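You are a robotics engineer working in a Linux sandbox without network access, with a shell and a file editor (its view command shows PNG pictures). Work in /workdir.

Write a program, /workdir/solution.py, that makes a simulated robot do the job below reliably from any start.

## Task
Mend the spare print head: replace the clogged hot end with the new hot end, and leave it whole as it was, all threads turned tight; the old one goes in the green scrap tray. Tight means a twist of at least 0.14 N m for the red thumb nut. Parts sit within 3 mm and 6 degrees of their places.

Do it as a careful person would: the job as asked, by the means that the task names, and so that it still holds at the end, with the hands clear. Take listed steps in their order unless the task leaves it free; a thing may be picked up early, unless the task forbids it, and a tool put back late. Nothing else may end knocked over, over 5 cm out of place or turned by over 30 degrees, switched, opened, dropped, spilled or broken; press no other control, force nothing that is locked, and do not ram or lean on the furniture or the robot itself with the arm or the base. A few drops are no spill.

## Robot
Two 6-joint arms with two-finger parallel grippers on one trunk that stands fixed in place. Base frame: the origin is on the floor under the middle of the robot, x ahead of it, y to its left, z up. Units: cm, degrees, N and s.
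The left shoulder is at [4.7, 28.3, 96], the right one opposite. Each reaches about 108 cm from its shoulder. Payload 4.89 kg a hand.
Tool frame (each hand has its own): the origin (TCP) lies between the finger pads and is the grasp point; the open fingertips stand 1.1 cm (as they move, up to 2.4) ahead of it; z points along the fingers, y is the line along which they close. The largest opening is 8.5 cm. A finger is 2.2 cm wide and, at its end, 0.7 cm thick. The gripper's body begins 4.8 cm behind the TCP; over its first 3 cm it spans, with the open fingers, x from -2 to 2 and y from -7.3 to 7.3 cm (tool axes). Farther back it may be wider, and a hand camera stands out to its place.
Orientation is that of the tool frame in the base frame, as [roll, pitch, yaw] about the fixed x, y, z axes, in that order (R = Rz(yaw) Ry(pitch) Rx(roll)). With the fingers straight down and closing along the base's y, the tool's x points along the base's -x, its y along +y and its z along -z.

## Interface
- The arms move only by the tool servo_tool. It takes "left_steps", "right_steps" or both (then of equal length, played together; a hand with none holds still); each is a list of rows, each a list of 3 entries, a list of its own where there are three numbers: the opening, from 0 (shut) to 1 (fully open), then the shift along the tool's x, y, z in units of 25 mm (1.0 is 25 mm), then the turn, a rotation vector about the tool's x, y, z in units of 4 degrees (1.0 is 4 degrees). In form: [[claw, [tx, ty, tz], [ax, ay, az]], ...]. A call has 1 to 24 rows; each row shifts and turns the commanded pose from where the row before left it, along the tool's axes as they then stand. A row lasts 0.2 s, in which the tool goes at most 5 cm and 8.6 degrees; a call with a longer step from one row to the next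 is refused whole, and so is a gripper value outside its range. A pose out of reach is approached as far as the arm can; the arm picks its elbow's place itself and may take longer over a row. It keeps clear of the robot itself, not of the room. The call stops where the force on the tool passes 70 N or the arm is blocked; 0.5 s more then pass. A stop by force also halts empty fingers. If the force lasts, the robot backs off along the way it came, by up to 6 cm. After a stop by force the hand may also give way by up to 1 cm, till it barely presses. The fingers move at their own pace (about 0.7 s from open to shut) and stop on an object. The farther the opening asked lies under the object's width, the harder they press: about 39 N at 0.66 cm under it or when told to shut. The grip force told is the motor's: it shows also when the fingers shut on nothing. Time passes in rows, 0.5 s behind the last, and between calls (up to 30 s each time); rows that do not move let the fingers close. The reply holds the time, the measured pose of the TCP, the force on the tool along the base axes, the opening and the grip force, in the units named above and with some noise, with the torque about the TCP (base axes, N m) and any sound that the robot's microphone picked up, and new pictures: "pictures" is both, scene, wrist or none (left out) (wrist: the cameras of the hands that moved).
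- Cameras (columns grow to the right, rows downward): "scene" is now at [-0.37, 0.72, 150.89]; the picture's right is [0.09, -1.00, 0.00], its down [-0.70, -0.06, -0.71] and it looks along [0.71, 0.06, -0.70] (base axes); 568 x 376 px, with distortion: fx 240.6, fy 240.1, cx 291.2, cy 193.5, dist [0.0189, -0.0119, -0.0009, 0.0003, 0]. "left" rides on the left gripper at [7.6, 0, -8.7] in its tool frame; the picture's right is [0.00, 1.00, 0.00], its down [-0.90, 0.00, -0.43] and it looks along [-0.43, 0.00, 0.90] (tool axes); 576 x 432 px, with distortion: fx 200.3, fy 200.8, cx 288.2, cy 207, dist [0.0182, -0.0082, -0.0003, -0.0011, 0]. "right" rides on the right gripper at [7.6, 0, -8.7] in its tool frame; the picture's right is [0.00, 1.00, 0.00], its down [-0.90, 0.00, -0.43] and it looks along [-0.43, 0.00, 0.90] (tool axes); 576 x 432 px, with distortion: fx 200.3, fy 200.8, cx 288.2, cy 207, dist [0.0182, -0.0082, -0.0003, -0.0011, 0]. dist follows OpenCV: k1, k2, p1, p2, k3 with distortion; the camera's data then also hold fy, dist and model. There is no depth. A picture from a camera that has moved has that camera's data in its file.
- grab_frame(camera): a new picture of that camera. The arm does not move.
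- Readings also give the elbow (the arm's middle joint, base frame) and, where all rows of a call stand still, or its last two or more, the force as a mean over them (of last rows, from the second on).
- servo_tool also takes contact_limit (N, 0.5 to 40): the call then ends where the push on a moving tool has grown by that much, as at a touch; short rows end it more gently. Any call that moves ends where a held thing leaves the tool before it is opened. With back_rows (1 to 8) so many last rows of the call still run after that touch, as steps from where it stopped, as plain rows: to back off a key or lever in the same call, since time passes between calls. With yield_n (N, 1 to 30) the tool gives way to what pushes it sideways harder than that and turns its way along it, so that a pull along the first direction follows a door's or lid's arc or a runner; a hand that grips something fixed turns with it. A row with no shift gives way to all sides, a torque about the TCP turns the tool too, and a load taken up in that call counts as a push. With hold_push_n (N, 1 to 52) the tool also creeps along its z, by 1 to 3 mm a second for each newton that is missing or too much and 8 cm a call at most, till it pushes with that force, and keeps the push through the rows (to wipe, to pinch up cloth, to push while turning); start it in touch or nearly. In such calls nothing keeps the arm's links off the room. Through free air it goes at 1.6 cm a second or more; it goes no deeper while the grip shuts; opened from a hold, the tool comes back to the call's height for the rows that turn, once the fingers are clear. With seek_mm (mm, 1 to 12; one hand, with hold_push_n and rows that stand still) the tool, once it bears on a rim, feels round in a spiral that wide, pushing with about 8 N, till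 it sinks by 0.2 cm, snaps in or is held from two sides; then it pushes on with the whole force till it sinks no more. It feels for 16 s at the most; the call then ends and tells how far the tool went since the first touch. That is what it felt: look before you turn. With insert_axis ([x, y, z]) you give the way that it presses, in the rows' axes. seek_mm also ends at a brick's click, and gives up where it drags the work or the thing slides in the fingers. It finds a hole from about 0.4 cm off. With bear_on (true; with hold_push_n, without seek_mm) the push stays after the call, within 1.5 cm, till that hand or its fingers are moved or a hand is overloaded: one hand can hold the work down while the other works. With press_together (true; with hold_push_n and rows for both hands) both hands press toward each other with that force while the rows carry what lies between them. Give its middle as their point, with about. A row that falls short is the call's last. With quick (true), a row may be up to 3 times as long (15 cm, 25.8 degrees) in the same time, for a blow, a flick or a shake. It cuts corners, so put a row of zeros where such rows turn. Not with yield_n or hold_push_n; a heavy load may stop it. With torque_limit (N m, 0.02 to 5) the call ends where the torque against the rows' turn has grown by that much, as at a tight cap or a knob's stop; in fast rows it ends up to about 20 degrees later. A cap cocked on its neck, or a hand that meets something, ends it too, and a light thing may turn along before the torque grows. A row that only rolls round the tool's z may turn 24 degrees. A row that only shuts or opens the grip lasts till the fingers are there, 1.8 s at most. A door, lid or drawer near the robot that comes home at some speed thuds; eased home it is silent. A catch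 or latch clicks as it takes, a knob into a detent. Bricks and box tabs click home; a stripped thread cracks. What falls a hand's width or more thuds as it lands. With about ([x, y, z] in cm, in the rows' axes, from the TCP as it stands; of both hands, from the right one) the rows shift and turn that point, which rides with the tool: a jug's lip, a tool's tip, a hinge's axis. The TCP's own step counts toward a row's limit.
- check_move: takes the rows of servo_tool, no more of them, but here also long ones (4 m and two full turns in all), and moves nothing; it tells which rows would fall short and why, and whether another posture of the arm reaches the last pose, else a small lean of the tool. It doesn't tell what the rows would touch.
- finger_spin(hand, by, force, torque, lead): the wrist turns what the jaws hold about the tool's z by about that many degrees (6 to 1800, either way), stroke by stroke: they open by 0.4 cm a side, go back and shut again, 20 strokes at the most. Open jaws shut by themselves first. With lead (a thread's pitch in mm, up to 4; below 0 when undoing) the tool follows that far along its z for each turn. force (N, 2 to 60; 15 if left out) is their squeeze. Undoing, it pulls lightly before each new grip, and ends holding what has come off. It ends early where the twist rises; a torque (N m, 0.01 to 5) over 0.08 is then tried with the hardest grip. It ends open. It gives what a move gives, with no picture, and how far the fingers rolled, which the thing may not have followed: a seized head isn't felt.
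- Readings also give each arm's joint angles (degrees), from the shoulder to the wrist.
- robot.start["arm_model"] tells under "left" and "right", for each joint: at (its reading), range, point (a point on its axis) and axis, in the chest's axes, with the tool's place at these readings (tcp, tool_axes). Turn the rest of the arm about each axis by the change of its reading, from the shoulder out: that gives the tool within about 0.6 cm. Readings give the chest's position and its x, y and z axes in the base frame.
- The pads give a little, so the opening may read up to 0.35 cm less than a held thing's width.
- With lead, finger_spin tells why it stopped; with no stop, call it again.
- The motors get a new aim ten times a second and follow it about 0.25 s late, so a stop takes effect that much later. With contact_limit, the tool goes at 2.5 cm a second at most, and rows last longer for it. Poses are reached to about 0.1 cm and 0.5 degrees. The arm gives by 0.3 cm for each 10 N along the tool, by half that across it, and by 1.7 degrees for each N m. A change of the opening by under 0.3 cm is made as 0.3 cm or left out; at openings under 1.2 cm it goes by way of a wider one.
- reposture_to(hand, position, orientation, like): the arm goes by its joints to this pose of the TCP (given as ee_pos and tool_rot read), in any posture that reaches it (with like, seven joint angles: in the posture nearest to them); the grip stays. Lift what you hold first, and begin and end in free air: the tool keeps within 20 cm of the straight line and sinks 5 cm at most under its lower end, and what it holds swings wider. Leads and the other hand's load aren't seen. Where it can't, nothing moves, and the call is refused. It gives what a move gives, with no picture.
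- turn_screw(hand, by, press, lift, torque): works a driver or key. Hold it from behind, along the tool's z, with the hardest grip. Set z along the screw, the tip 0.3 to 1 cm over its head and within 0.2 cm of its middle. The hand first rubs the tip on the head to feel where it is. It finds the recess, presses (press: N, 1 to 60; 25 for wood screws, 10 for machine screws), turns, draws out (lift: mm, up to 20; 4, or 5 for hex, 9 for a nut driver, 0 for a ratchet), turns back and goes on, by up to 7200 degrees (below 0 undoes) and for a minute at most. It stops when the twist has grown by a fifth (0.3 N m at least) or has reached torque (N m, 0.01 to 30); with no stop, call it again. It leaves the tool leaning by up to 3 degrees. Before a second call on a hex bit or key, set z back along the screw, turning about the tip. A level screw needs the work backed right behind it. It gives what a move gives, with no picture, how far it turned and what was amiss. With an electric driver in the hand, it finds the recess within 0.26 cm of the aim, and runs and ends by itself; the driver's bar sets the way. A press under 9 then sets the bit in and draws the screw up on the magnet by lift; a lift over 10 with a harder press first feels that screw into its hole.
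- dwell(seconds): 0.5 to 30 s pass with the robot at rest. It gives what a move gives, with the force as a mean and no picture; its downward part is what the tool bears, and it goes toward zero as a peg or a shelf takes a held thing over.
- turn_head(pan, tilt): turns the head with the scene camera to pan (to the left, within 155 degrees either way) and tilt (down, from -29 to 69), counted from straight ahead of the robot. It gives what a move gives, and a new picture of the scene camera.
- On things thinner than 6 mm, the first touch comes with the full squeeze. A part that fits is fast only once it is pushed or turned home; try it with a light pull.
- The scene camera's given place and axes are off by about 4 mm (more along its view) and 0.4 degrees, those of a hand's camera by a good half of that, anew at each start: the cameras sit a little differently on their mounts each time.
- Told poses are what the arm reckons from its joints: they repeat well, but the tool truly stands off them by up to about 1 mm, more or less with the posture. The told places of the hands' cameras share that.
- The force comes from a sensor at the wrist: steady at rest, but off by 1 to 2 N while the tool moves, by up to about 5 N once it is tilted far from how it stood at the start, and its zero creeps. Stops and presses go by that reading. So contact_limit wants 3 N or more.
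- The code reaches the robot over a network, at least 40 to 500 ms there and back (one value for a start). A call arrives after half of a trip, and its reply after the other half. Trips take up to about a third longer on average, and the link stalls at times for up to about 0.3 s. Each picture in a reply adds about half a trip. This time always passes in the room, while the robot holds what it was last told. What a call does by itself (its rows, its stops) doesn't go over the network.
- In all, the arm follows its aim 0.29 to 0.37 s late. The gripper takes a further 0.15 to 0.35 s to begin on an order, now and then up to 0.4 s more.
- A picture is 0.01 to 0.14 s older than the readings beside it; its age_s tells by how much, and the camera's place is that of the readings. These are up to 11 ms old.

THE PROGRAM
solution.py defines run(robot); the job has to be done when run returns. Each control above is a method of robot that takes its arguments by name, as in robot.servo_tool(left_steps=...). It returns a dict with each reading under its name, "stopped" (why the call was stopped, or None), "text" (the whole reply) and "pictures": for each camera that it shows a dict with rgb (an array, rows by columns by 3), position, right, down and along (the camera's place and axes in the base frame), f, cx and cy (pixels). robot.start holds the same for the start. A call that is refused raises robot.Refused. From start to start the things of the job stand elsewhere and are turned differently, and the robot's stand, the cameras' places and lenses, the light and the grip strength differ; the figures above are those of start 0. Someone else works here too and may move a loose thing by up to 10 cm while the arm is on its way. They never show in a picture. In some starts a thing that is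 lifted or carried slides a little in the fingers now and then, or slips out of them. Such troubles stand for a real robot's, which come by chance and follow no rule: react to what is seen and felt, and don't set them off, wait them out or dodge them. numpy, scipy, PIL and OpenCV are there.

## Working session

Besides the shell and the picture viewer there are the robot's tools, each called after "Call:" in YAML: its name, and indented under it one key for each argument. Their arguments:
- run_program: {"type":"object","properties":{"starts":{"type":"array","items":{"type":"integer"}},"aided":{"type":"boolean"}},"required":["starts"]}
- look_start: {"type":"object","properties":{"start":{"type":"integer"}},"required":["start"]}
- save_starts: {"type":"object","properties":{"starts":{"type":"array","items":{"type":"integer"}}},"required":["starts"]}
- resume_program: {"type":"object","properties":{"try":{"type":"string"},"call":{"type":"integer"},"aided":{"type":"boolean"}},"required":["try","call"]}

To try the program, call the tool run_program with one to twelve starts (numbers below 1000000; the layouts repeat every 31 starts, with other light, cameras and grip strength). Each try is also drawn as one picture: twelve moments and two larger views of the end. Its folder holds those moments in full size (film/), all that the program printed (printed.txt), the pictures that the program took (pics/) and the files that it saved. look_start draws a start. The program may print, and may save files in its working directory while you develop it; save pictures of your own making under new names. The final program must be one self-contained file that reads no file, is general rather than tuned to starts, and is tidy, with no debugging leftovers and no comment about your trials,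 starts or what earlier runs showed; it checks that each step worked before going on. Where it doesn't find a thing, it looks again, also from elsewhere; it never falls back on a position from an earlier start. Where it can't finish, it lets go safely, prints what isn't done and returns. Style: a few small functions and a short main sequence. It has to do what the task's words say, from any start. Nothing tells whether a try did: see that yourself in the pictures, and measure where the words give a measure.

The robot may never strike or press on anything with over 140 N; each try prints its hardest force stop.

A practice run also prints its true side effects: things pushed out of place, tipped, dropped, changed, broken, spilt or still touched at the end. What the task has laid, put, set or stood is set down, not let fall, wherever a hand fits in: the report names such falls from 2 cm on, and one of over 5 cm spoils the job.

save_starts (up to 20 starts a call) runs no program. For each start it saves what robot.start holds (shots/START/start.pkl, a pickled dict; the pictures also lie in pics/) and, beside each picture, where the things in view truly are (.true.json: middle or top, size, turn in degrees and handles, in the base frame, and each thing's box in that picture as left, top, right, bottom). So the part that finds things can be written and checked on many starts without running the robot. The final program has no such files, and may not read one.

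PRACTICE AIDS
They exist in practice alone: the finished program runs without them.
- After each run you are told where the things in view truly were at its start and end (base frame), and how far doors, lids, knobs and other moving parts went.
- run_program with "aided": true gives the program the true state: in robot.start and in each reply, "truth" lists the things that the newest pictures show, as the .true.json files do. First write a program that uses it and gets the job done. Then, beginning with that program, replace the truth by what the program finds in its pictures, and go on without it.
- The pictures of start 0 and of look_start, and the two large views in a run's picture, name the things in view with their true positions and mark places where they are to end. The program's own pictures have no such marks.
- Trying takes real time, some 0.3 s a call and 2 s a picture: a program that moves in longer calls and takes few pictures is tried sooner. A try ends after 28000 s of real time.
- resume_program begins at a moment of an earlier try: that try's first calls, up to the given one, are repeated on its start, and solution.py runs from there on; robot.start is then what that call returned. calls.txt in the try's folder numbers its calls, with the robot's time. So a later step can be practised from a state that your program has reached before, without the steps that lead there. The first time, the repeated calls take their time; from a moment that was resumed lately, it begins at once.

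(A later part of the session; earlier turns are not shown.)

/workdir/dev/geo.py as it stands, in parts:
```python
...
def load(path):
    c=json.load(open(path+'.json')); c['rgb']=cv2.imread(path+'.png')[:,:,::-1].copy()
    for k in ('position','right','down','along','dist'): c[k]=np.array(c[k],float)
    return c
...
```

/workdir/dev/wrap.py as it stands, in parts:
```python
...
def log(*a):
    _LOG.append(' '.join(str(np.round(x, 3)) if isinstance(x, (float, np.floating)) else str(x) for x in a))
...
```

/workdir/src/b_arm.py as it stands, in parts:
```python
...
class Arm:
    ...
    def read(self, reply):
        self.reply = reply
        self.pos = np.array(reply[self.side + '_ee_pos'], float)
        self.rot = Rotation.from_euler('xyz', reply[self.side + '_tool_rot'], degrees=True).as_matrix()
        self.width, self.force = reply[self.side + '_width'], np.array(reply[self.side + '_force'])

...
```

```bash
cd /workdir && grep "passed its limit" runs/049_start2/log.txt | grep "^#" | cut -c1-75 | head -16; awk '/^#10[0-9] /,/^#136 /' runs/049_start2/log.txt | grep "^cand\|^inspect\|^#.* t" | cut -c1-150 | head -50; python - <<'E'
import json,glob,numpy as np
D=[]
for s in range(31):
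    g=glob.glob('shots/%d/**/*scene*.true.json'%s,recursive=True)
    if not g: continue
    T={t['name']:np.array(t.get('centre',t.get('top'))) for t in json.load(open(g[0]))['things']}
    h=T.get('fan shroud')
    if h is None: continue
    D.append([round(np.linalg.norm((T[k]-h)[:2])) if k in T else -1 for k in ('new hot end','green scrap tray','dryer heat dial')])
print(np.array(D).T)
E
```

```text
#135 t1247.1 l n23  [61.97, 39.21, 91.53] [-178.9, -3.7, -44.5] j6 123.5 w 
#172 t1309.0 l n24  [60.76, 37.91, 91.12] [178.7, -1.8, -43.7] j6 125.4 w 8
#209 t1370.5 l n24  [60.9, 38.03, 91.03] [178.3, -2.0, -43.9] j6 125.0 w 8.
#252 t1443.0 l n24  [59.97, 37.14, 91.25] [178.9, -2.1, -44.3] j6 125.4 w 8
#293 t1516.2 l n17  [62.36, 39.59, 91.67] [-179.5, -3.1, -44.4] j6 123.4 w 
#331 t1580.7 l n1  [105.75, 23.21, 92.05] [-154.5, 26.2, -132.7] j6 44.2 w 
#368 t1644.5 l n24  [60.17, 37.27, 91.17] [178.7, -1.7, -43.6] j6 126.1 w 8
#405 t1705.0 l n23  [60.04, 38.04, 91.17] [178.2, -1.8, -53.0] j6 115.6 w 8
#484 t1830.6 l n18  [61.97, 39.1, 91.47] [-179.3, -3.0, -44.0] j6 124.2 w 8
#525 t1897.3 l n17  [91.68, 27.5, 92.18] [-161.4, -14.8, -56.3] j6 126.8 w 
#567 t1963.0 l n18  [95.25, 30.32, 91.75] [-157.1, -18.3, -53.8] j6 128.9 w
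#611 t2033.7 l n24  [60.19, 37.41, 91.22] [178.6, -2.3, -44.2] j6 125.2 w 8
#653 t2100.5 l n24  [60.03, 38.04, 91.2] [178.5, -2.1, -52.9] j6 115.8 w 8.
#696 t2167.6 l n18  [94.42, 29.84, 92.04] [-157.8, -18.6, -55.0] j6 127.9 w
#740 t2237.6 l n24  [60.26, 37.39, 91.19] [178.7, -1.6, -43.8] j6 125.9 w 8
#783 t2307.4 l n18  [94.94, 29.55, 91.95] [-153.5, -17.3, -60.0] j6 123.4 w
#101 t1186.2 l n6  [80.05, 6.8, 91.4] [179.9, -0.2, -36.4] j6 159.5 w 8.48 F [0.0, 0.3, 0.6] Mz -0.02  aim [-0.   -0.02  0.08]
cand print head [(0.88, [84.9, -3.1, 80.0, 235.0])]
inspect print head None [0.41, 0.37, 0.97, 0.98]
#103 t1189.3 l n7  [85.81, -0.41, 91.57] [-176.0, 1.3, -125.1] j6 74.4 w 8.48 F [0.1, 0.0, 1.2] Mz -0.04  aim [ 0.02  0.04 -0.09]
cand print head [(0.95, [85.5, -3.7, 80.0, 240.0])]
inspect print head None [0.98, 0.98, 0.94, 0.98]
#105 t1191.2 l n1  [86.06, -0.74, 91.44] [-175.2, 1.0, -119.8] j6 79.8 w 8.48 F [-0.1, 0.1, -0.4] Mz -0.03  aim [-0.04 -0.01  0.04]
cand print head [(0.95, [85.5, -3.4, 80.0, 240.0])]
inspect print head None [0.98, 0.98, 0.99, 0.99]
#107 t1194.7 l n9  [80.8, 7.6, 105.94] [179.7, -0.1, -56.7] j6 138.5 w 8.48 F [0.0, -0.2, 0.4] Mz -0.03  aim [ 0.02 -0.08  0.04]
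#109 t1196.9 l n5  [83.33, 7.43, 105.91] [-177.5, 1.6, -136.8] j6 58.2 w 8.48 F [-0.1, 0.3, -0.3] Mz -0.04  aim [ 0.01 -0.01  0.07]
#111 t1199.2 l n7  [81.45, 2.65, 106.04] [176.6, 2.1, 103.2] j6 -58.2 w 8.48 F [-0.1, 0.6, -0.3] Mz -0.04  aim [-0.02  0.02 -0.06]
#113 t1201.2 l n5  [79.71, 3.83, 105.92] [179.9, -0.1, 22.9] j6 -139.0 w 8.48 F [0.0, 0.1, -0.8] Mz -0.03  aim [ 0.   -0.    0.06]
cand print head [(0.95, [85.1, -3.7, 80.0, 240.0])]
#115 t1205.7 l n15  [85.88, -0.83, 91.45] [-176.3, 0.6, -119.7] j6 79.9 w 8.48 F [-0.1, -0.1, -0.2] Mz -0.03  aim [-0.    0.04  0.03]
cand print head [(0.95, [85.4, -3.4, 80.0, 240.0])]
inspect print head None [0.98, 0.98, 0.99, 0.99]
#117 t1207.7 l n1  [86.16, -0.46, 91.49] [-176.2, 0.6, -119.7] j6 79.7 w 8.48 F [-0.9, 0.1, -0.4] Mz -0.04  aim [ 0.02 -0.03 -0.01]
cand print head [(0.94, [85.4, -3.4, 80.0, 240.0])]
inspect print head None [0.98, 0.98, 0.99, 0.99]
#119 t1209.6 l n1  [86.16, -0.45, 91.51] [-175.8, 0.9, -120.2] j6 79.2 w 8.48 F [-0.4, -0.3, -1.0] Mz -0.04  aim [ 0.02 -0.04 -0.03]
cand print head [(0.95, [85.4, -3.7, 80.0, 240.0])]
inspect print head None [0.98, 0.98, 0.99, 0.99]
cand print head [(0.88, [85.8, -3.7, 80.0, 240.0])]
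cand print head [(0.84, [85.1, -3.7, 80.0, 240.0])]
cand print head [(0.89, [85.1, -3.7, 80.0, 240.0])]
cand print head [(0.95, [85.1, -3.7, 80.0, 240.0]), (0.75, [113.1, 13.0, 80.0, 180.0]), (0.71, [56.5, -1.7, 80.0, 390.0])]
#121 t1214.8 l n12  [106.62, 14.39, 91.53] [-173.5, 39.4, -177.8] j6 7.8 w 8.48 F [0.5, -1.6, 0.0] Mz 0.1  aim [-0.04 -0.04 -0.05]
cand print head [(0.66, [111.3, 18.1, 80.0, 270.0]), (0.66, [116.4, 3.7, 80.0, 255.0])]
inspect print head None [0.64, 0.33, 0.3, 0.38]
#123 t1218.0 l n7  [104.74, 21.65, 91.46] [-149.8, -2.2, -90.6] j6 94.0 w 8.48 F [0.7, -1.6, -0.7] Mz 0.08  aim [-0.03 -0.07  0.02]
cand print head [(0.67, [112.2, 16.3, 80.0, 125.0])]
inspect print head None [0.31, 0.39, 0.39, 0.55]
#125 t1222.3 l n9  [105.42, 15.06, 91.5] [151.1, 23.9, 118.7] j6 -47.4 w 8.48 F [-0.3, -1.8, -0.8] Mz 0.12  aim [-0.05 -0.04 -0.02]
cand print head []
#127 t1228.0 l n20  [53.85, -3.16, 91.43] [179.8, -0.3, 30.2] j6 -118.2 w 8.48 F [-0.1, 0.3, -0.5] Mz -0.02  aim [0.02 0.   0.05]
cand print head []
#129 t1234.3 l n23  [106.97, 22.12, 91.67] [-170.7, 34.8, -166.7] j6 14.0 w 8.43 F [-3.4, -12.9, 4.6] Mz 0.52  aim [ 0.11  0.56 -0.19]
cand print head [(0.66, [115.5, 12.4, 80.0, 145.0])]
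inspect print head None [0.26, 0.59, 0.46, 0.41]
#131 t1237.9 l n5  [107.87, 15.94, 91.24] [160.5, 34.3, 140.5] j6 -26.4 w 8.48 F [1.2, -1.1, -0.3] Mz 0.04  ['left hand out of reach, approached as fa
cand print head [(0.67, [115.8, 12.4, 80.0, 140.0])]
inspect print head None [0.2, 0.31, 0.39, 0.48]
#133 t1239.9 l n2  [107.8, 15.52, 91.22] [160.4, 34.3, 139.5] j6 -27.1 w 8.48 F [-0.1, -1.9, -0.3] Mz 0.13  ['left hand out of reach, approached as fa
cand print head [(0.66, [115.5, 12.4, 80.0, 140.0])]
inspect print head None [0.26, 0.38, 0.57, 0.39]
cand print head [(0.88, [85.8, -3.7, 80.0, 240.0]), (0.72, [61.8, 39.0, 80.0, 320.0]), (0.71, [115.1, 22.3, 80.0, 220.0])]
#135 t1247.1 l n23  [61.97, 39.21, 91.53] [-178.9, -3.7, -44.5] j6 123.5 w 8.48 F [4.2, -4.5, -1.7] Mz -0.27 stopped in row 23 (left hand): the force 
#136 t1249.8 l n10  [70.2, 5.73, 91.15] [179.6, 0.5, -78.0] j6 121.0 w 8.48 F [-0.1, 0.5, 0.0] Mz -0.03  aim [-0.61 -0.15  0.33]
[[13 21 13 13 14 14 14 17 15 17 14 12 14 13 20 17 13 10 15 20 14 18 19 18
  17 13 16 16 27 19 13]
 [22 20 25 19 21 25 22 20 27 22 21 20 18 19 22 20 18 19 22 24 18 32 19 20
  21 22 22 19 20 24 19]
 [30 -1 25 -1 -1 -1 -1 27 -1 -1 28 -1 -1 -1 -1 23 22 -1 -1 29 -1 -1 25 -1
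  -1 24 -1 26 -1 -1 22]]
```

```bash
cd /workdir && python - <<'E'
import re,glob,numpy as np
S=[]
for f in sorted(glob.glob('runs/0[34][0-8]_*/log.txt')):
    L=open(f).read().split('\n')
    for a,b in zip(L,L[1:]):
        if a.startswith('cand print head [(') and b.startswith('inspect print head ['):
            S.append(float(a.split('[(')[1].split(',')[0]))
print(len(S),np.sort(S)[:20])
E
```

```text
542 [0.83 0.83 0.84 0.84 0.84 0.84 0.84 0.85 0.86 0.86 0.86 0.86 0.87 0.87
 0.87 0.87 0.87 0.87 0.88 0.88]
```

```bash
cd /workdir && wc -l src/* && cat src/a_head.py src/b_arm.py
```

```text
   52 src/a_head.py
  169 src/b_arm.py
  318 src/c_view.py
  114 src/d_parts.py
  456 src/e_job.py
  305 src/f_steps.py
 1414 total
"""Swap the hot end of the spare print head.

Lengths are in cm and angles in degrees. A part's pose is [x, y, z, yaw] in the base frame,
z being the level that it stands on.
"""
from dataclasses import dataclass, replace
from itertools import product

import cv2
import numpy as np
from scipy.optimize import least_squares
from scipy.spatial.transform import Rotation


class Trouble(Exception):
    """A step did not work out."""


# ---------------------------------------------------------------- geometry

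def wrap(angle, period=360.0):
    return (angle + period / 2) % period - period / 2


def heading(vector):
    return np.degrees(np.arctan2(vector[1], vector[0]))


def unit(yaw):
    return np.array([np.cos(np.radians(yaw)), np.sin(np.radians(yaw)), 0.0])


def turned(rotvec):
    return Rotation.from_rotvec(rotvec, degrees=True).as_matrix()


def placed(pose, points):
    """Points of a part, in the base frame."""
    return np.asarray(points, float) @ turned([0, 0, pose[3]]).T + pose[:3]


def at_height(point, z):
    return np.array([point[0], point[1], z])


def at_level(pose, z):
    return np.array([pose[0], pose[1], z, pose[3]])


def gap(a, b):
    return float(np.hypot(a[0] - b[0], a[1] - b[1]))


# ---------------------------------------------------------------- arm
# The hand's yaw points to its camera. It tilts in two ways: a lean points the fingers away from
# the shoulder, a pitch points them toward the camera's side, which keeps the pads upright.

OPEN = 8.5
FINGERTIP = 2.42        # how far the tips stand ahead of the TCP on a narrow grip
WRIST_LIMIT = 168.0
REACH_RESERVE, LEAST_RESERVE = 1.2, 0.5
MAX_LEAN = 40
GIVE = np.array([0.03, 0.03, 0.055])    # how far the hand yields to each newton
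UP = np.array([0.0, 0.0, 1.0])


class Arm:
    """One arm, moved to absolute poses."""

    def __init__(self, robot, side):
        self.robot, self.side = robot, side
        self.sign = 1 if side == 'left' else -1
        self.base = np.array([6.0, 42.0 * self.sign, 96.0])
        self.mount = np.zeros(6)
        self.load = None
        self.read(robot.start)
        camera = View(robot.start['pictures'][side])
        self.tcp_from_camera = (self.pos - camera.told_place) @ camera.told_axes
        self.opening, self.idle_force = min(self.width, OPEN), self.force
        self.aim, self.aim_rot, self.lean, self.pitch = self.pos, self.rot, 0.0, 0.0

    def read(self, reply):
        self.reply = reply
        self.pos = np.array(reply[self.side + '_ee_pos'], float)
        self.rot = Rotation.from_euler('xyz', reply[self.side + '_tool_rot'], degrees=True).as_matrix()
        self.width, self.force = reply[self.side + '_width'], np.array(reply[self.side + '_force'])

    @property
    def yaw(self):
        return heading(self.aim_rot[:, 0] + np.cross(UP, self.aim_rot[:, 1]))

    @property
    def load_pose(self):
        return np.r_[self.pos + self.rot @ self.load.held.origin, self.yaw - self.load.turn]

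    def load_depth(self, rot):
        """How far the load reaches below the TCP with the hand turned like this."""
        return -(self.load.held.points(self.load.part.corners) @ rot[2]).min()

    def azimuth(self, points):
        """Direction of the arm's plane with the wrist over these points."""
        x, y, _ = np.moveaxis(points[..., :3] - self.base, -1, 0)
        return np.degrees(np.arctan2(y, x) + self.sign * np.arcsin(13.4 / np.maximum(np.hypot(x, y), 20)))

    def wrist(self, points, yaw):
        """Angle of the last joint; it grows as the tool turns clockwise."""
        return wrap(self.azimuth(points) + 180 - yaw)

    def yaw_at(self, point, wrist):
        return self.azimuth(point) + 180 - wrist

    def allowed(self, point, yaw):
        return self.yaw_at(point, np.clip(self.wrist(point, yaw), -WRIST_LIMIT, WRIST_LIMIT))

    def handier(self, point, yaw):
        return min((yaw, yaw + 180), key=lambda choice: abs(self.wrist(point, choice)))

    def rotation(self, point, yaw, lean=0.0, pitch=0.0):
        slant = pitch * unit(yaw) + (lean * unit(self.azimuth(point)) if lean else 0)
        return turned(np.cross(slant, UP)) @ turned([0, 0, yaw]) @ np.diag([1.0, -1.0, -1.0])

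    def reserve(self, points, fingers=-UP):
        """How much farther the arm could stretch with the TCP at these points."""
        wrist = points - 24.2 * fingers
        plane = np.radians(self.azimuth(wrist))
        x, y, z = np.moveaxis(wrist - self.base, -1, 0)
        lean = np.arctan2(np.cos(plane) * fingers[0] + np.sin(plane) * fingers[1], -fingers[2])
        return 81.7 - np.hypot(np.cos(plane) * x + np.sin(plane) * y - 10 * np.cos(lean), z - 10 * np.sin(lean))

    def aim_at(self, point, height, yaw=0.0, pitch=0.0, reserve=REACH_RESERVE):
        """The TCP and the least lean with which the fingers point at a point from this much higher."""
        for lean in range(MAX_LEAN + 1):
            fingers = self.rotation(point, yaw, lean, pitch)[:, 2]
            tcp = point[:3] + height * fingers / fingers[2]
            if self.reserve(tcp, fingers) >= reserve:
                break
        return tcp, lean

    def row(self, shift=(0, 0, 0), turn=(0, 0, 0)):
        return [self.opening / OPEN, [float(v) / 2.5 for v in shift], [float(v) / 4 for v in turn]]

    def play(self, rows, **options):
        """Run rows and keep track of the commanded pose. True if the robot stopped early."""
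        for first in range(0, len(rows), 24):
            batch = rows[first:first + 24]
            try:
                self.read(self.robot.servo_tool(**{self.side + '_steps': batch}, **options))
            except self.robot.Refused as refusal:
                raise Trouble('a move was refused: %s' % refusal)
            for _, shift, turn in batch:
                self.aim = self.aim + self.aim_rot @ shift * 2.5
                self.aim_rot = self.aim_rot @ turned(np.multiply(turn, 4))
            self.robot.note('aim', self.aim - self.pos)  #DBG
            if self.reply['stopped'] or np.linalg.norm(self.aim - self.pos) > 0.6:
                self.aim, self.aim_rot = self.pos, self.rot
            self.check_load()
            if self.reply['stopped']:
                return True
        return False

    def check_load(self):
        item = self.load
        if item and (self.width < 0.8 or 'left the tool' in str(self.reply['stopped'])):
            item.place, self.load = self.load_pose, None
            raise Trouble('the %s slipped out of the fingers' % item.part.name)

    def rows_to(self, point, yaw, step):
        """Rows that go straight to the point; the wrist rolls first unless that would tip a load."""
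        roll = self.wrist(point, yaw) - self.wrist(self.aim, self.yaw)
        tips_load = self.load and self.aim_rot[2, 2] > -0.999 and abs(roll) < 160
        rolls = int(np.ceil(abs(roll) / 23.5)) if abs(roll) > 8 and not tips_load else 0
        rows = [self.row(turn=(0, 0, roll / rolls)) for _ in range(rolls)]
        rot = self.aim_rot @ turned([0, 0, roll if rolls else 0])
        turn = Rotation.from_matrix(rot.T @ self.rotation(point, yaw, self.lean, self.pitch)).as_rotvec(degrees=True)
        shift = point - self.aim
        count = max(int(np.ceil(np.linalg.norm(shift) / step)), int(np.ceil(np.linalg.norm(turn) / 8)), 1)
        for _ in range(count):
            rows.append(self.row(rot.T @ shift / count, turn / count))
            rot = rot @ turned(turn / count)
        return rows

    def move(self, rows, **options):
        """Run rows, and take what the tool then stands off its aim into account for the next move."""
        stopped = self.play(rows, **options)
        lag = Rotation.from_matrix(self.aim_rot.T @ self.rot).as_rotvec(degrees=True)
        self.aim = self.pos if np.linalg.norm(self.aim - self.pos) > 0.15 else (self.aim + self.pos) / 2
        self.aim_rot = self.aim_rot @ turned(lag / 2)
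        return stopped

    def go(self, point, yaw=None, lean=0.0, pitch=0.0, step=3.5):
        """Move through free air; without a yaw the hand keeps its orientation."""
        if yaw is not None:
            self.lean, self.pitch = lean, pitch
        if self.move(self.rows_to(point, self.yaw if yaw is None else yaw, step)):
            raise Trouble('the %s arm was stopped: %s' % (self.side, self.reply['stopped']))

    def feel(self, point, step=0.12, limit=3.5):
        """Move gently. True if something was touched on the way."""
        return self.move(self.rows_to(point, self.yaw, step), contact_limit=limit)

    def press(self, rows, force, **options):
        """Run rows while pushing down, then ease off. Tells why the robot stopped early, if it did."""
        if self.pitch:
            options['insert_axis'] = (-self.aim_rot[2]).tolist()
        self.play(rows, hold_push_n=force, **options)
        reason = self.reply['stopped']
        self.aim, self.aim_rot = self.pos - GIVE * self.force, self.rot
        self.go(self.pos)
        return reason

    def fingers(self, opening):
        self.opening = opening
        self.play([self.row()])
        return self.width

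    def view(self):
        """Take a picture. Its camera also tells where the hand has come to rest."""
        view = View(self.robot.grab_frame(camera=self.side)['pictures'][self.side], self.mount, self.width)
        log('drift', view.told_place + view.told_axes @ self.tcp_from_camera - self.pos, 'aim', self.aim - self.pos)  #DBG
        self.pos = view.told_place + view.told_axes @ self.tcp_from_camera
        return view
```

```bash
cd /workdir && cat src/c_view.py
```

```text
# ---------------------------------------------------------------- pictures

WOOD = np.array([1.05, 1.01, 0.94])
SPOT = cv2.getStructuringElement(cv2.MORPH_ELLIPSE, (5, 5))


def ramp(value, zero, one):
    return np.clip((value - zero) / (one - zero), 0, 1)


def local_mean(image, sigma):
    return cv2.GaussianBlur(image, (0, 0), sigma)


def balanced(rgb):
    """The picture without the colour cast of its camera and light: pale things get the tint of pale wood."""
    pixels = rgb[:len(rgb) // 2].reshape(-1, 3)
    pale = pixels[(pixels.min(1) > 0.6 * pixels.max(1)) & (pixels.max(1) > 50) & (pixels.max(1) < 250)]
    tints = np.vstack([pale / pale.mean(1, keepdims=True), [WOOD] * 1000])
    return np.float32(rgb * (WOOD / np.median(tints, 0)))


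def channels(rgb):
    """Maps of what each pixel looks like, little affected by the light."""
    rgb = balanced(rgb)
    r, g, b = cv2.split(rgb / (rgb.sum(2, keepdims=True) + 12))
    grey, peak = rgb.mean(2), rgb.max(2)
    shade = peak / np.percentile(peak[:len(peak) // 2], 80)
    closed, opened = (cv2.morphologyEx(grey, way, SPOT) for way in (cv2.MORPH_CLOSE, cv2.MORPH_OPEN))
    return {
        'grey': grey,
        'brass': g - b,
        'blueness': rgb[..., 2] - rgb[..., :2].mean(2),
        'red': ramp(r - g, 0.11, 0.2) * ramp(g - b, 0.15, 0.09),
        'yellow': ramp(g - b, 0.07, 0.13) * ramp(r - g, -0.08, -0.02) * ramp(r - 2 * g + b, 0.0, -0.04),
        'green': ramp(g - np.maximum(r, b), 0.08, 0.16),
        'blue': ramp(b - r, 0.09, 0.19) * ramp(g - r, -0.01, 0.04),
        'brown': ramp(r - b, 0.05, 0.11) * ramp(abs(r - g - 0.08), 0.11, 0.06) * ramp(local_mean(shade, 1.5), 0.6, 0.45),
        'dark': ramp(shade, 0.5, 0.3),
        'ribbed': ramp(cv2.morphologyEx((closed - opened) / (closed + 25), cv2.MORPH_OPEN, SPOT), 0.05, 0.18),
    }


class View:
    """A picture with its camera; mount corrects the camera's told place and axes."""

    def __init__(self, picture, mount=np.zeros(6), finger_gap=None):
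        u, _, vt = np.linalg.svd(np.array([picture['right'], picture['down'], picture['along']]).T)
        self.told_axes, self.told_place = u @ vt, np.array(picture['position'], float)
        self.focal = np.array([picture['f'], picture.get('fy', picture['f'])])
        self.centre = np.array([picture['cx'], picture['cy']])
        self.dist = picture.get('dist', [0] * 5)
        self.mount = mount
        self.rgb = picture['rgb']
        self.maps = channels(self.rgb)
        rows, columns = np.indices(self.rgb.shape[:2])
        across, down = (columns - self.centre[0]) / self.focal[0], (rows - self.centre[1]) / self.focal[1]
        clear = np.ones(rows.shape, bool)
        if finger_gap is not None:
            clear = (down < 0.06) | ((abs(across) < finger_gap / 28) & (down < 0.55))
        self.maps['clear'] = clear.astype(np.float32)

    @property
    def place(self):
        return self.told_place + self.told_axes @ self.mount[:3]

    def pixels(self, points):
        local = (np.asarray(points, float) - self.place) @ self.told_axes @ turned(self.mount[3:])
        depth = np.maximum(local[..., 2], 1e-3)
        x, y = np.clip(local[..., 0] / depth, -1.9, 1.9), np.clip(local[..., 1] / depth, -1.9, 1.9)
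        k1, k2, p1, p2, k3 = self.dist
        r2 = x * x + y * y
        bulge = 1 + r2 * (k1 + r2 * (k2 + r2 * k3))
        bent = [x * bulge + 2 * p1 * x * y + p2 * (r2 + 2 * x * x), y * bulge + 2 * p2 * x * y + p1 * (r2 + 2 * y * y)]
        return np.stack(bent, -1) * self.focal + self.centre

    def sample(self, image, points):
        """An image's values at a grid of points in space; zero outside the picture."""
        return cv2.remap(image, self.pixels(points).astype(np.float32), None, cv2.INTER_LINEAR)

    def shows(self, points):
        return self.sample(self.maps['clear'], np.reshape(points, (1, -1, 3))).min() > 0.99

    def hide(self, corners):
        cv2.fillConvexPoly(self.maps['clear'], cv2.convexHull(np.int32(self.pixels(corners))), 0)


def grid(half, cell):
    """A level square of points about the origin."""
    steps = np.arange(-round(half / cell), round(half / cell) + 1) * cell
    x, y = np.meshgrid(steps, steps)
    return np.stack([x, y, np.zeros_like(x)], -1)


def box(x0, x1, half_width):
    return lambda x, y: (x > x0) & (x < x1) & (abs(y) < half_width)


def disc(radius, centre=0.0):
    return lambda x, y: np.hypot(x - centre, y) < radius


def between(inner, outer):
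    return lambda x, y: outer(x, y) & ~inner(x, y)


def covered(shape, pose, field):
    """Which points of a field a shape covers at this pose."""
    local = (field - pose[:3]) @ turned([0, 0, pose[3]])
    return shape(local[..., 0], local[..., 1])


def cuboid(xs, ys, zs):
    return np.array([[x, y, z] for x in xs for y in ys for z in zs], float)


def prism(radius, zs):
    return np.array([radius * unit(yaw) + UP * z for yaw in range(18, 360, 36) for z in zs])


def drawing(view, solids, field):
    """What a picture, laid on a level field, would show of some (paint, corners) solids."""
    image = np.zeros((3 * len(field), 3 * len(field), len(solids[0][0])), np.uint8)
    cell = (field[0, 1, 0] - field[0, 0, 0]) / 3
    for paint, corners in sorted(solids, key=lambda solid: -np.linalg.norm(solid[1].mean(0) - view.place)):
        rays = corners - view.place
        flat = view.place + rays * (field[0, 0, 2] - view.place[2]) / rays[:, 2:] - field[0, 0]
        outline = cv2.convexHull(np.int32((flat[:, :2] / cell + 1) * 16))
        cv2.fillConvexPoly(image, outline, [255 * share for share in paint], shift=4)
    return cv2.resize(image, field.shape[:2], interpolation=cv2.INTER_AREA) / np.float32(255)


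CELL = 0.04


def best_match(view, channel, pattern, near, reach, sharpen=lambda patch: patch):
    """How well a picture matches a square pattern on near's level, and where."""
    patch = view.sample(view.maps[channel], grid(reach + len(pattern) // 2 * CELL, CELL) + near)
    match = cv2.matchTemplate(sharpen(patch), sharpen(pattern), cv2.TM_CCOEFF_NORMED)
    offsets = grid(len(match) // 2 * CELL, CELL)
    peak = offsets[np.unravel_index(match.argmax(), match.shape)]
    weight = np.maximum(match - match.max() + 0.08, 0) * (np.linalg.norm(offsets - peak, axis=-1) < 0.2)
    point = near + (offsets * weight[..., None]).sum((0, 1)) / weight.sum()
    best_match.scores = (getattr(best_match, 'scores', []) + [round(float(match.max()), 2)])[-4:]  #DBG
    return match.max() if np.abs(peak).max() < reach - 0.1 else 0.0, point


def ring_finder(size, threshold, *looks):
    """Makes a function that finds the middle of a level ring close to a point.

    Each of the ring's looks is (channel, inner radius, outer radius, value around it).
    """
    def find_ring(view, near, reach):
        radius = np.linalg.norm(grid(size, CELL), axis=-1)
        blur = 0.9 * np.linalg.norm(near - view.place) / view.focal[0] / CELL
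        matches = []
        for channel, inner, outer, around in looks:
            pattern = np.float32(np.select([radius < inner, radius < outer], [0, 1], around))
            matches.append(best_match(view, channel, local_mean(pattern, blur), near, reach))
        score, point = max(matches, key=lambda match: match[0])
        return point if score > threshold and view.shows(point + grid(0.3, 0.3)) else None
    return find_ring


def fit_rings(finder, model, least):
    """Makes a function that corrects a part's pose from the rings at these points of it."""
    def refine(view, pose, reach):
        pairs = [(mark, finder(view, placed(pose, mark), reach)) for mark in model]
        pairs = [pair for pair in pairs if pair[1] is not None]
        while len(pairs) >= least:
            marks, seen = np.array(pairs).transpose(1, 0, 2)
            fit = pose.copy()
            if len(pairs) > 1:
                spread = [(points - points.mean(0)) @ [1, 1j, 0] for points in (placed(pose, marks), seen)]
                fit[3] += np.degrees(np.angle(np.vdot(*spread)))
            fit[:3] += (seen - placed(fit, marks)).mean(0)
            errors = np.linalg.norm(seen - placed(fit, marks), axis=1)
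            if errors.max() < (0.22 if len(pairs) != 3 else 0.14):
                return fit
            pairs.pop(errors.argmax())
        return None
    return refine


def fit_blue_block(view, pose, reach):
    """Correct the new hot end's place from the outline of its blue block."""
    corners = placed(pose, BLOCK)
    middle = corners.mean(0)
    pattern = drawing(view, [((1,), corners)], grid(2.32, CELL) + middle)
    score, point = best_match(view, 'blueness', local_mean(pattern, 1.3), middle, reach,
                              lambda image: local_mean(image, 0.8) - local_mean(image, 3.8))
    return np.r_[pose[:3] + point - middle, pose[3]] if score > 0.3 else None


def candidates(view, part, near, reach, cell, margin=0.0):
    """Poses within reach of a point where the picture looks like the part, the likeliest first."""
    field = grid(reach + part.radius, cell) + near[:3]
    layers = [view.sample(view.maps[colour.split()[-1]] * view.maps['clear'], field + [0, 0, height])
              for colour, height, _ in part.patches]
    yaws = np.arange(0, part.period, 5 if reach < 20 else 10)
    scores = []
    for yaw in yaws:
        score = 1.0
        for layer, (colour, _, shape) in zip(layers, part.patches):
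            kernel = np.float32(covered(shape, [0, 0, 0, yaw], grid(part.radius, cell)))
            share = np.clip(cv2.filter2D(layer, -1, kernel / kernel.sum()), 0, 1)
            score = score * ((1 - share) ** 2 if colour.startswith('no ') else share)
        scores.append(score ** (1 / len(layers)))
    best, best_yaw = np.max(scores, 0), yaws[np.argmax(scores, 0)]
    best[np.linalg.norm(field - near[:3], axis=-1) > reach] = 0
    found = []
    while best.max() > part.threshold + margin and len(found) < 4:
        index = np.unravel_index(best.argmax(), best.shape)
        yaw = near[3] + wrap(best_yaw[index] - near[3], part.period)
        found.append((best.max() - part.homing * gap(field[index], near), np.r_[field[index], yaw]))
        best[np.linalg.norm(field - field[index], axis=-1) < part.radius * 0.7] = 0
    log('cand', part.name, [(round(float(s), 2), np.round(p, 1).tolist()) for s, p in found[:3]])  #DBG
    return [pose for _, pose in sorted(found, key=lambda entry: -entry[0])]


@dataclass
class Lie:
    """Where a loose part is and how it is turned, in all three axes."""
    origin: np.ndarray
    axes: np.ndarray

    @property
    def pose(self):
        return np.r_[self.origin, heading(self.axes[:, 0])]

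    @property
    def toppled(self):
        return self.axes[2, 2] < 0.7

    def points(self, local):
        return self.origin + np.asarray(local) @ self.axes.T


FACES = [turned(turn) for turn in ([0, 0, 0], [90, 0, 0], [180, 0, 0], [0, 90, 0])]


def patch_in_space(views, part, near):
    """The middle of the space that shows the part's main colour in all pictures."""
    space = np.vstack([grid(part.radius * 0.75, 0.25) + near[:3] + UP * z for z in np.arange(0, 8.5, 0.25)])
    hull = np.prod([view.sample(view.maps[part.colours[0]] * view.maps['clear'], space) for view in views], 0)
    return (space * hull[..., None]).sum((0, 1)) / hull.sum() if hull.sum() > 15 else None


def fit_lie(views, part, near):
    """Fit a part's solids to its colours in pictures from several sides; None if they do not match."""
    spot = patch_in_space(views[1:], part, near)
    if spot is None:
        return None
    anchor = np.average([corners.mean(0) for _, corners in part.solids], 0,
                        [paint[0] * np.ptp(corners, axis=0).prod() for paint, corners in part.solids])
    field = grid(part.radius, part.radius / 26) + spot
    clear = np.array([view.sample(view.maps['clear'], field)[..., None] for view in views])
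    seen = clear * [np.dstack([view.sample(view.maps[colour], field) for colour in part.colours]) for view in views]
    trust = [0.35 if colour == 'ribbed' else 1.0 for colour in part.colours]

    def lie_of(values):
        axes = turned(25 * values[3:])
        return Lie(spot + values[:3] - axes @ anchor, axes)

    def drawn(values):
        lie = lie_of(values)
        solids = [(paint, lie.points(corners)) for paint, corners in part.solids]
        return clear * [np.atleast_3d(drawing(view, solids, field)) for view in views]

    def misfit(values):
        sunk = max(near[2] - lie_of(values).points(part.corners)[:, 2].min(), 0)
        return np.r_[local_mean(np.vstack((drawn(values) - seen) * trust), 1.0).ravel(), 10 * sunk]

    def settle(values, steps):
        for step in steps:
            slopes = np.array([misfit(values + nudge) - misfit(values - nudge) for nudge in step * np.eye(6)]) / (2 * step)
            values = values - np.linalg.solve(slopes @ slopes.T + np.eye(6), slopes @ misfit(values))
        return values

    def cost(values):
        return np.sum(misfit(values) ** 2)

    fits = []
    for face in FACES:
        turns = Rotation.from_matrix([turned([0, 0, yaw]) @ face for yaw in range(0, 360, 24)]).as_rotvec(degrees=True)
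        rough = [settle(values, (0.4, 0.3)) for values in sorted(np.insert(turns / 25, [0] * 3, 0, 1), key=cost)[:6]]
        fits += [settle(values, (0.3, 0.2, 0.2, 0.15, 0.1, 0.1)) for values in sorted(rough, key=cost)[:2]]
    best = min(fits, key=cost)
    image = drawn(best)
    close = np.array([cv2.dilate(layers.max(2), np.ones((7, 7)))[..., None] for layers in image])
    overlap = (np.minimum(image, seen) * close).sum((0, 1, 2)) / ((np.maximum(image, seen) * close).sum((0, 1, 2)) + 1)
    fit_lie.last = field, image, lie_of(best), overlap, np.array([cost(fit) for fit in fits]).reshape(-1, 2).min(1)  #DBG
    log('fit', part.name, overlap, lie_of(best).points(part.corners.mean(0)), 'up', lie_of(best).axes[:, 2], fit_lie.last[-1])  #DBG
    lie = lie_of(best)
    hover = lie.points(part.corners)[:, 2].min() - near[2]
    lie.origin[2] -= hover if hover < 0.35 else 0
    if part.two_sided and lie.axes[2, 2] < 0:
        lie = Lie(lie.points(UP * part.height), lie.axes * [1, -1, -1])
    return lie if all(overlap > part.overlaps) else None


def bare_bench(view, head, field):
    """Which points of a level field the picture shows, and which of them are bare bench."""
    rgb = view.sample(local_mean(np.float32(view.rgb), 1.0), field)
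    seen = view.sample(view.maps['clear'], field) > 0.99
    around = seen & covered(between(box(-9.5, 6.2, 6.2), box(-13.5, 10.2, 10.2)), head, field)
    tint = rgb / (rgb.sum(2, keepdims=True) + 12)
    light = np.log(rgb.sum(2) + 12)
    tone = light + 7 * (tint[..., 0] - tint[..., 2])     # the wood is lighter and warmer than the floor
    usual = np.percentile(tone[around], 65)
    coloured = np.abs(tint - np.median(tint[around & (abs(tone - usual) < 0.1)], 0)).max(2) > 0.05
    steps = cv2.morphologyEx(np.dstack([tone / 0.15, light / 0.19]), cv2.MORPH_GRADIENT, np.ones((3, 3)))
    plain = seen & ~coloured & (steps.max(2) < 1) & (tone > usual - 0.45)
    count, labels = cv2.connectedComponents(cv2.erode(np.uint8(plain), np.ones((2, 2))), connectivity=4)
    votes = np.bincount(labels[around & (labels > 0) & (tone > usual - 0.15)], minlength=count)
    return seen, np.isin(labels, np.flatnonzero(votes > 0.1 * votes.sum()))
```

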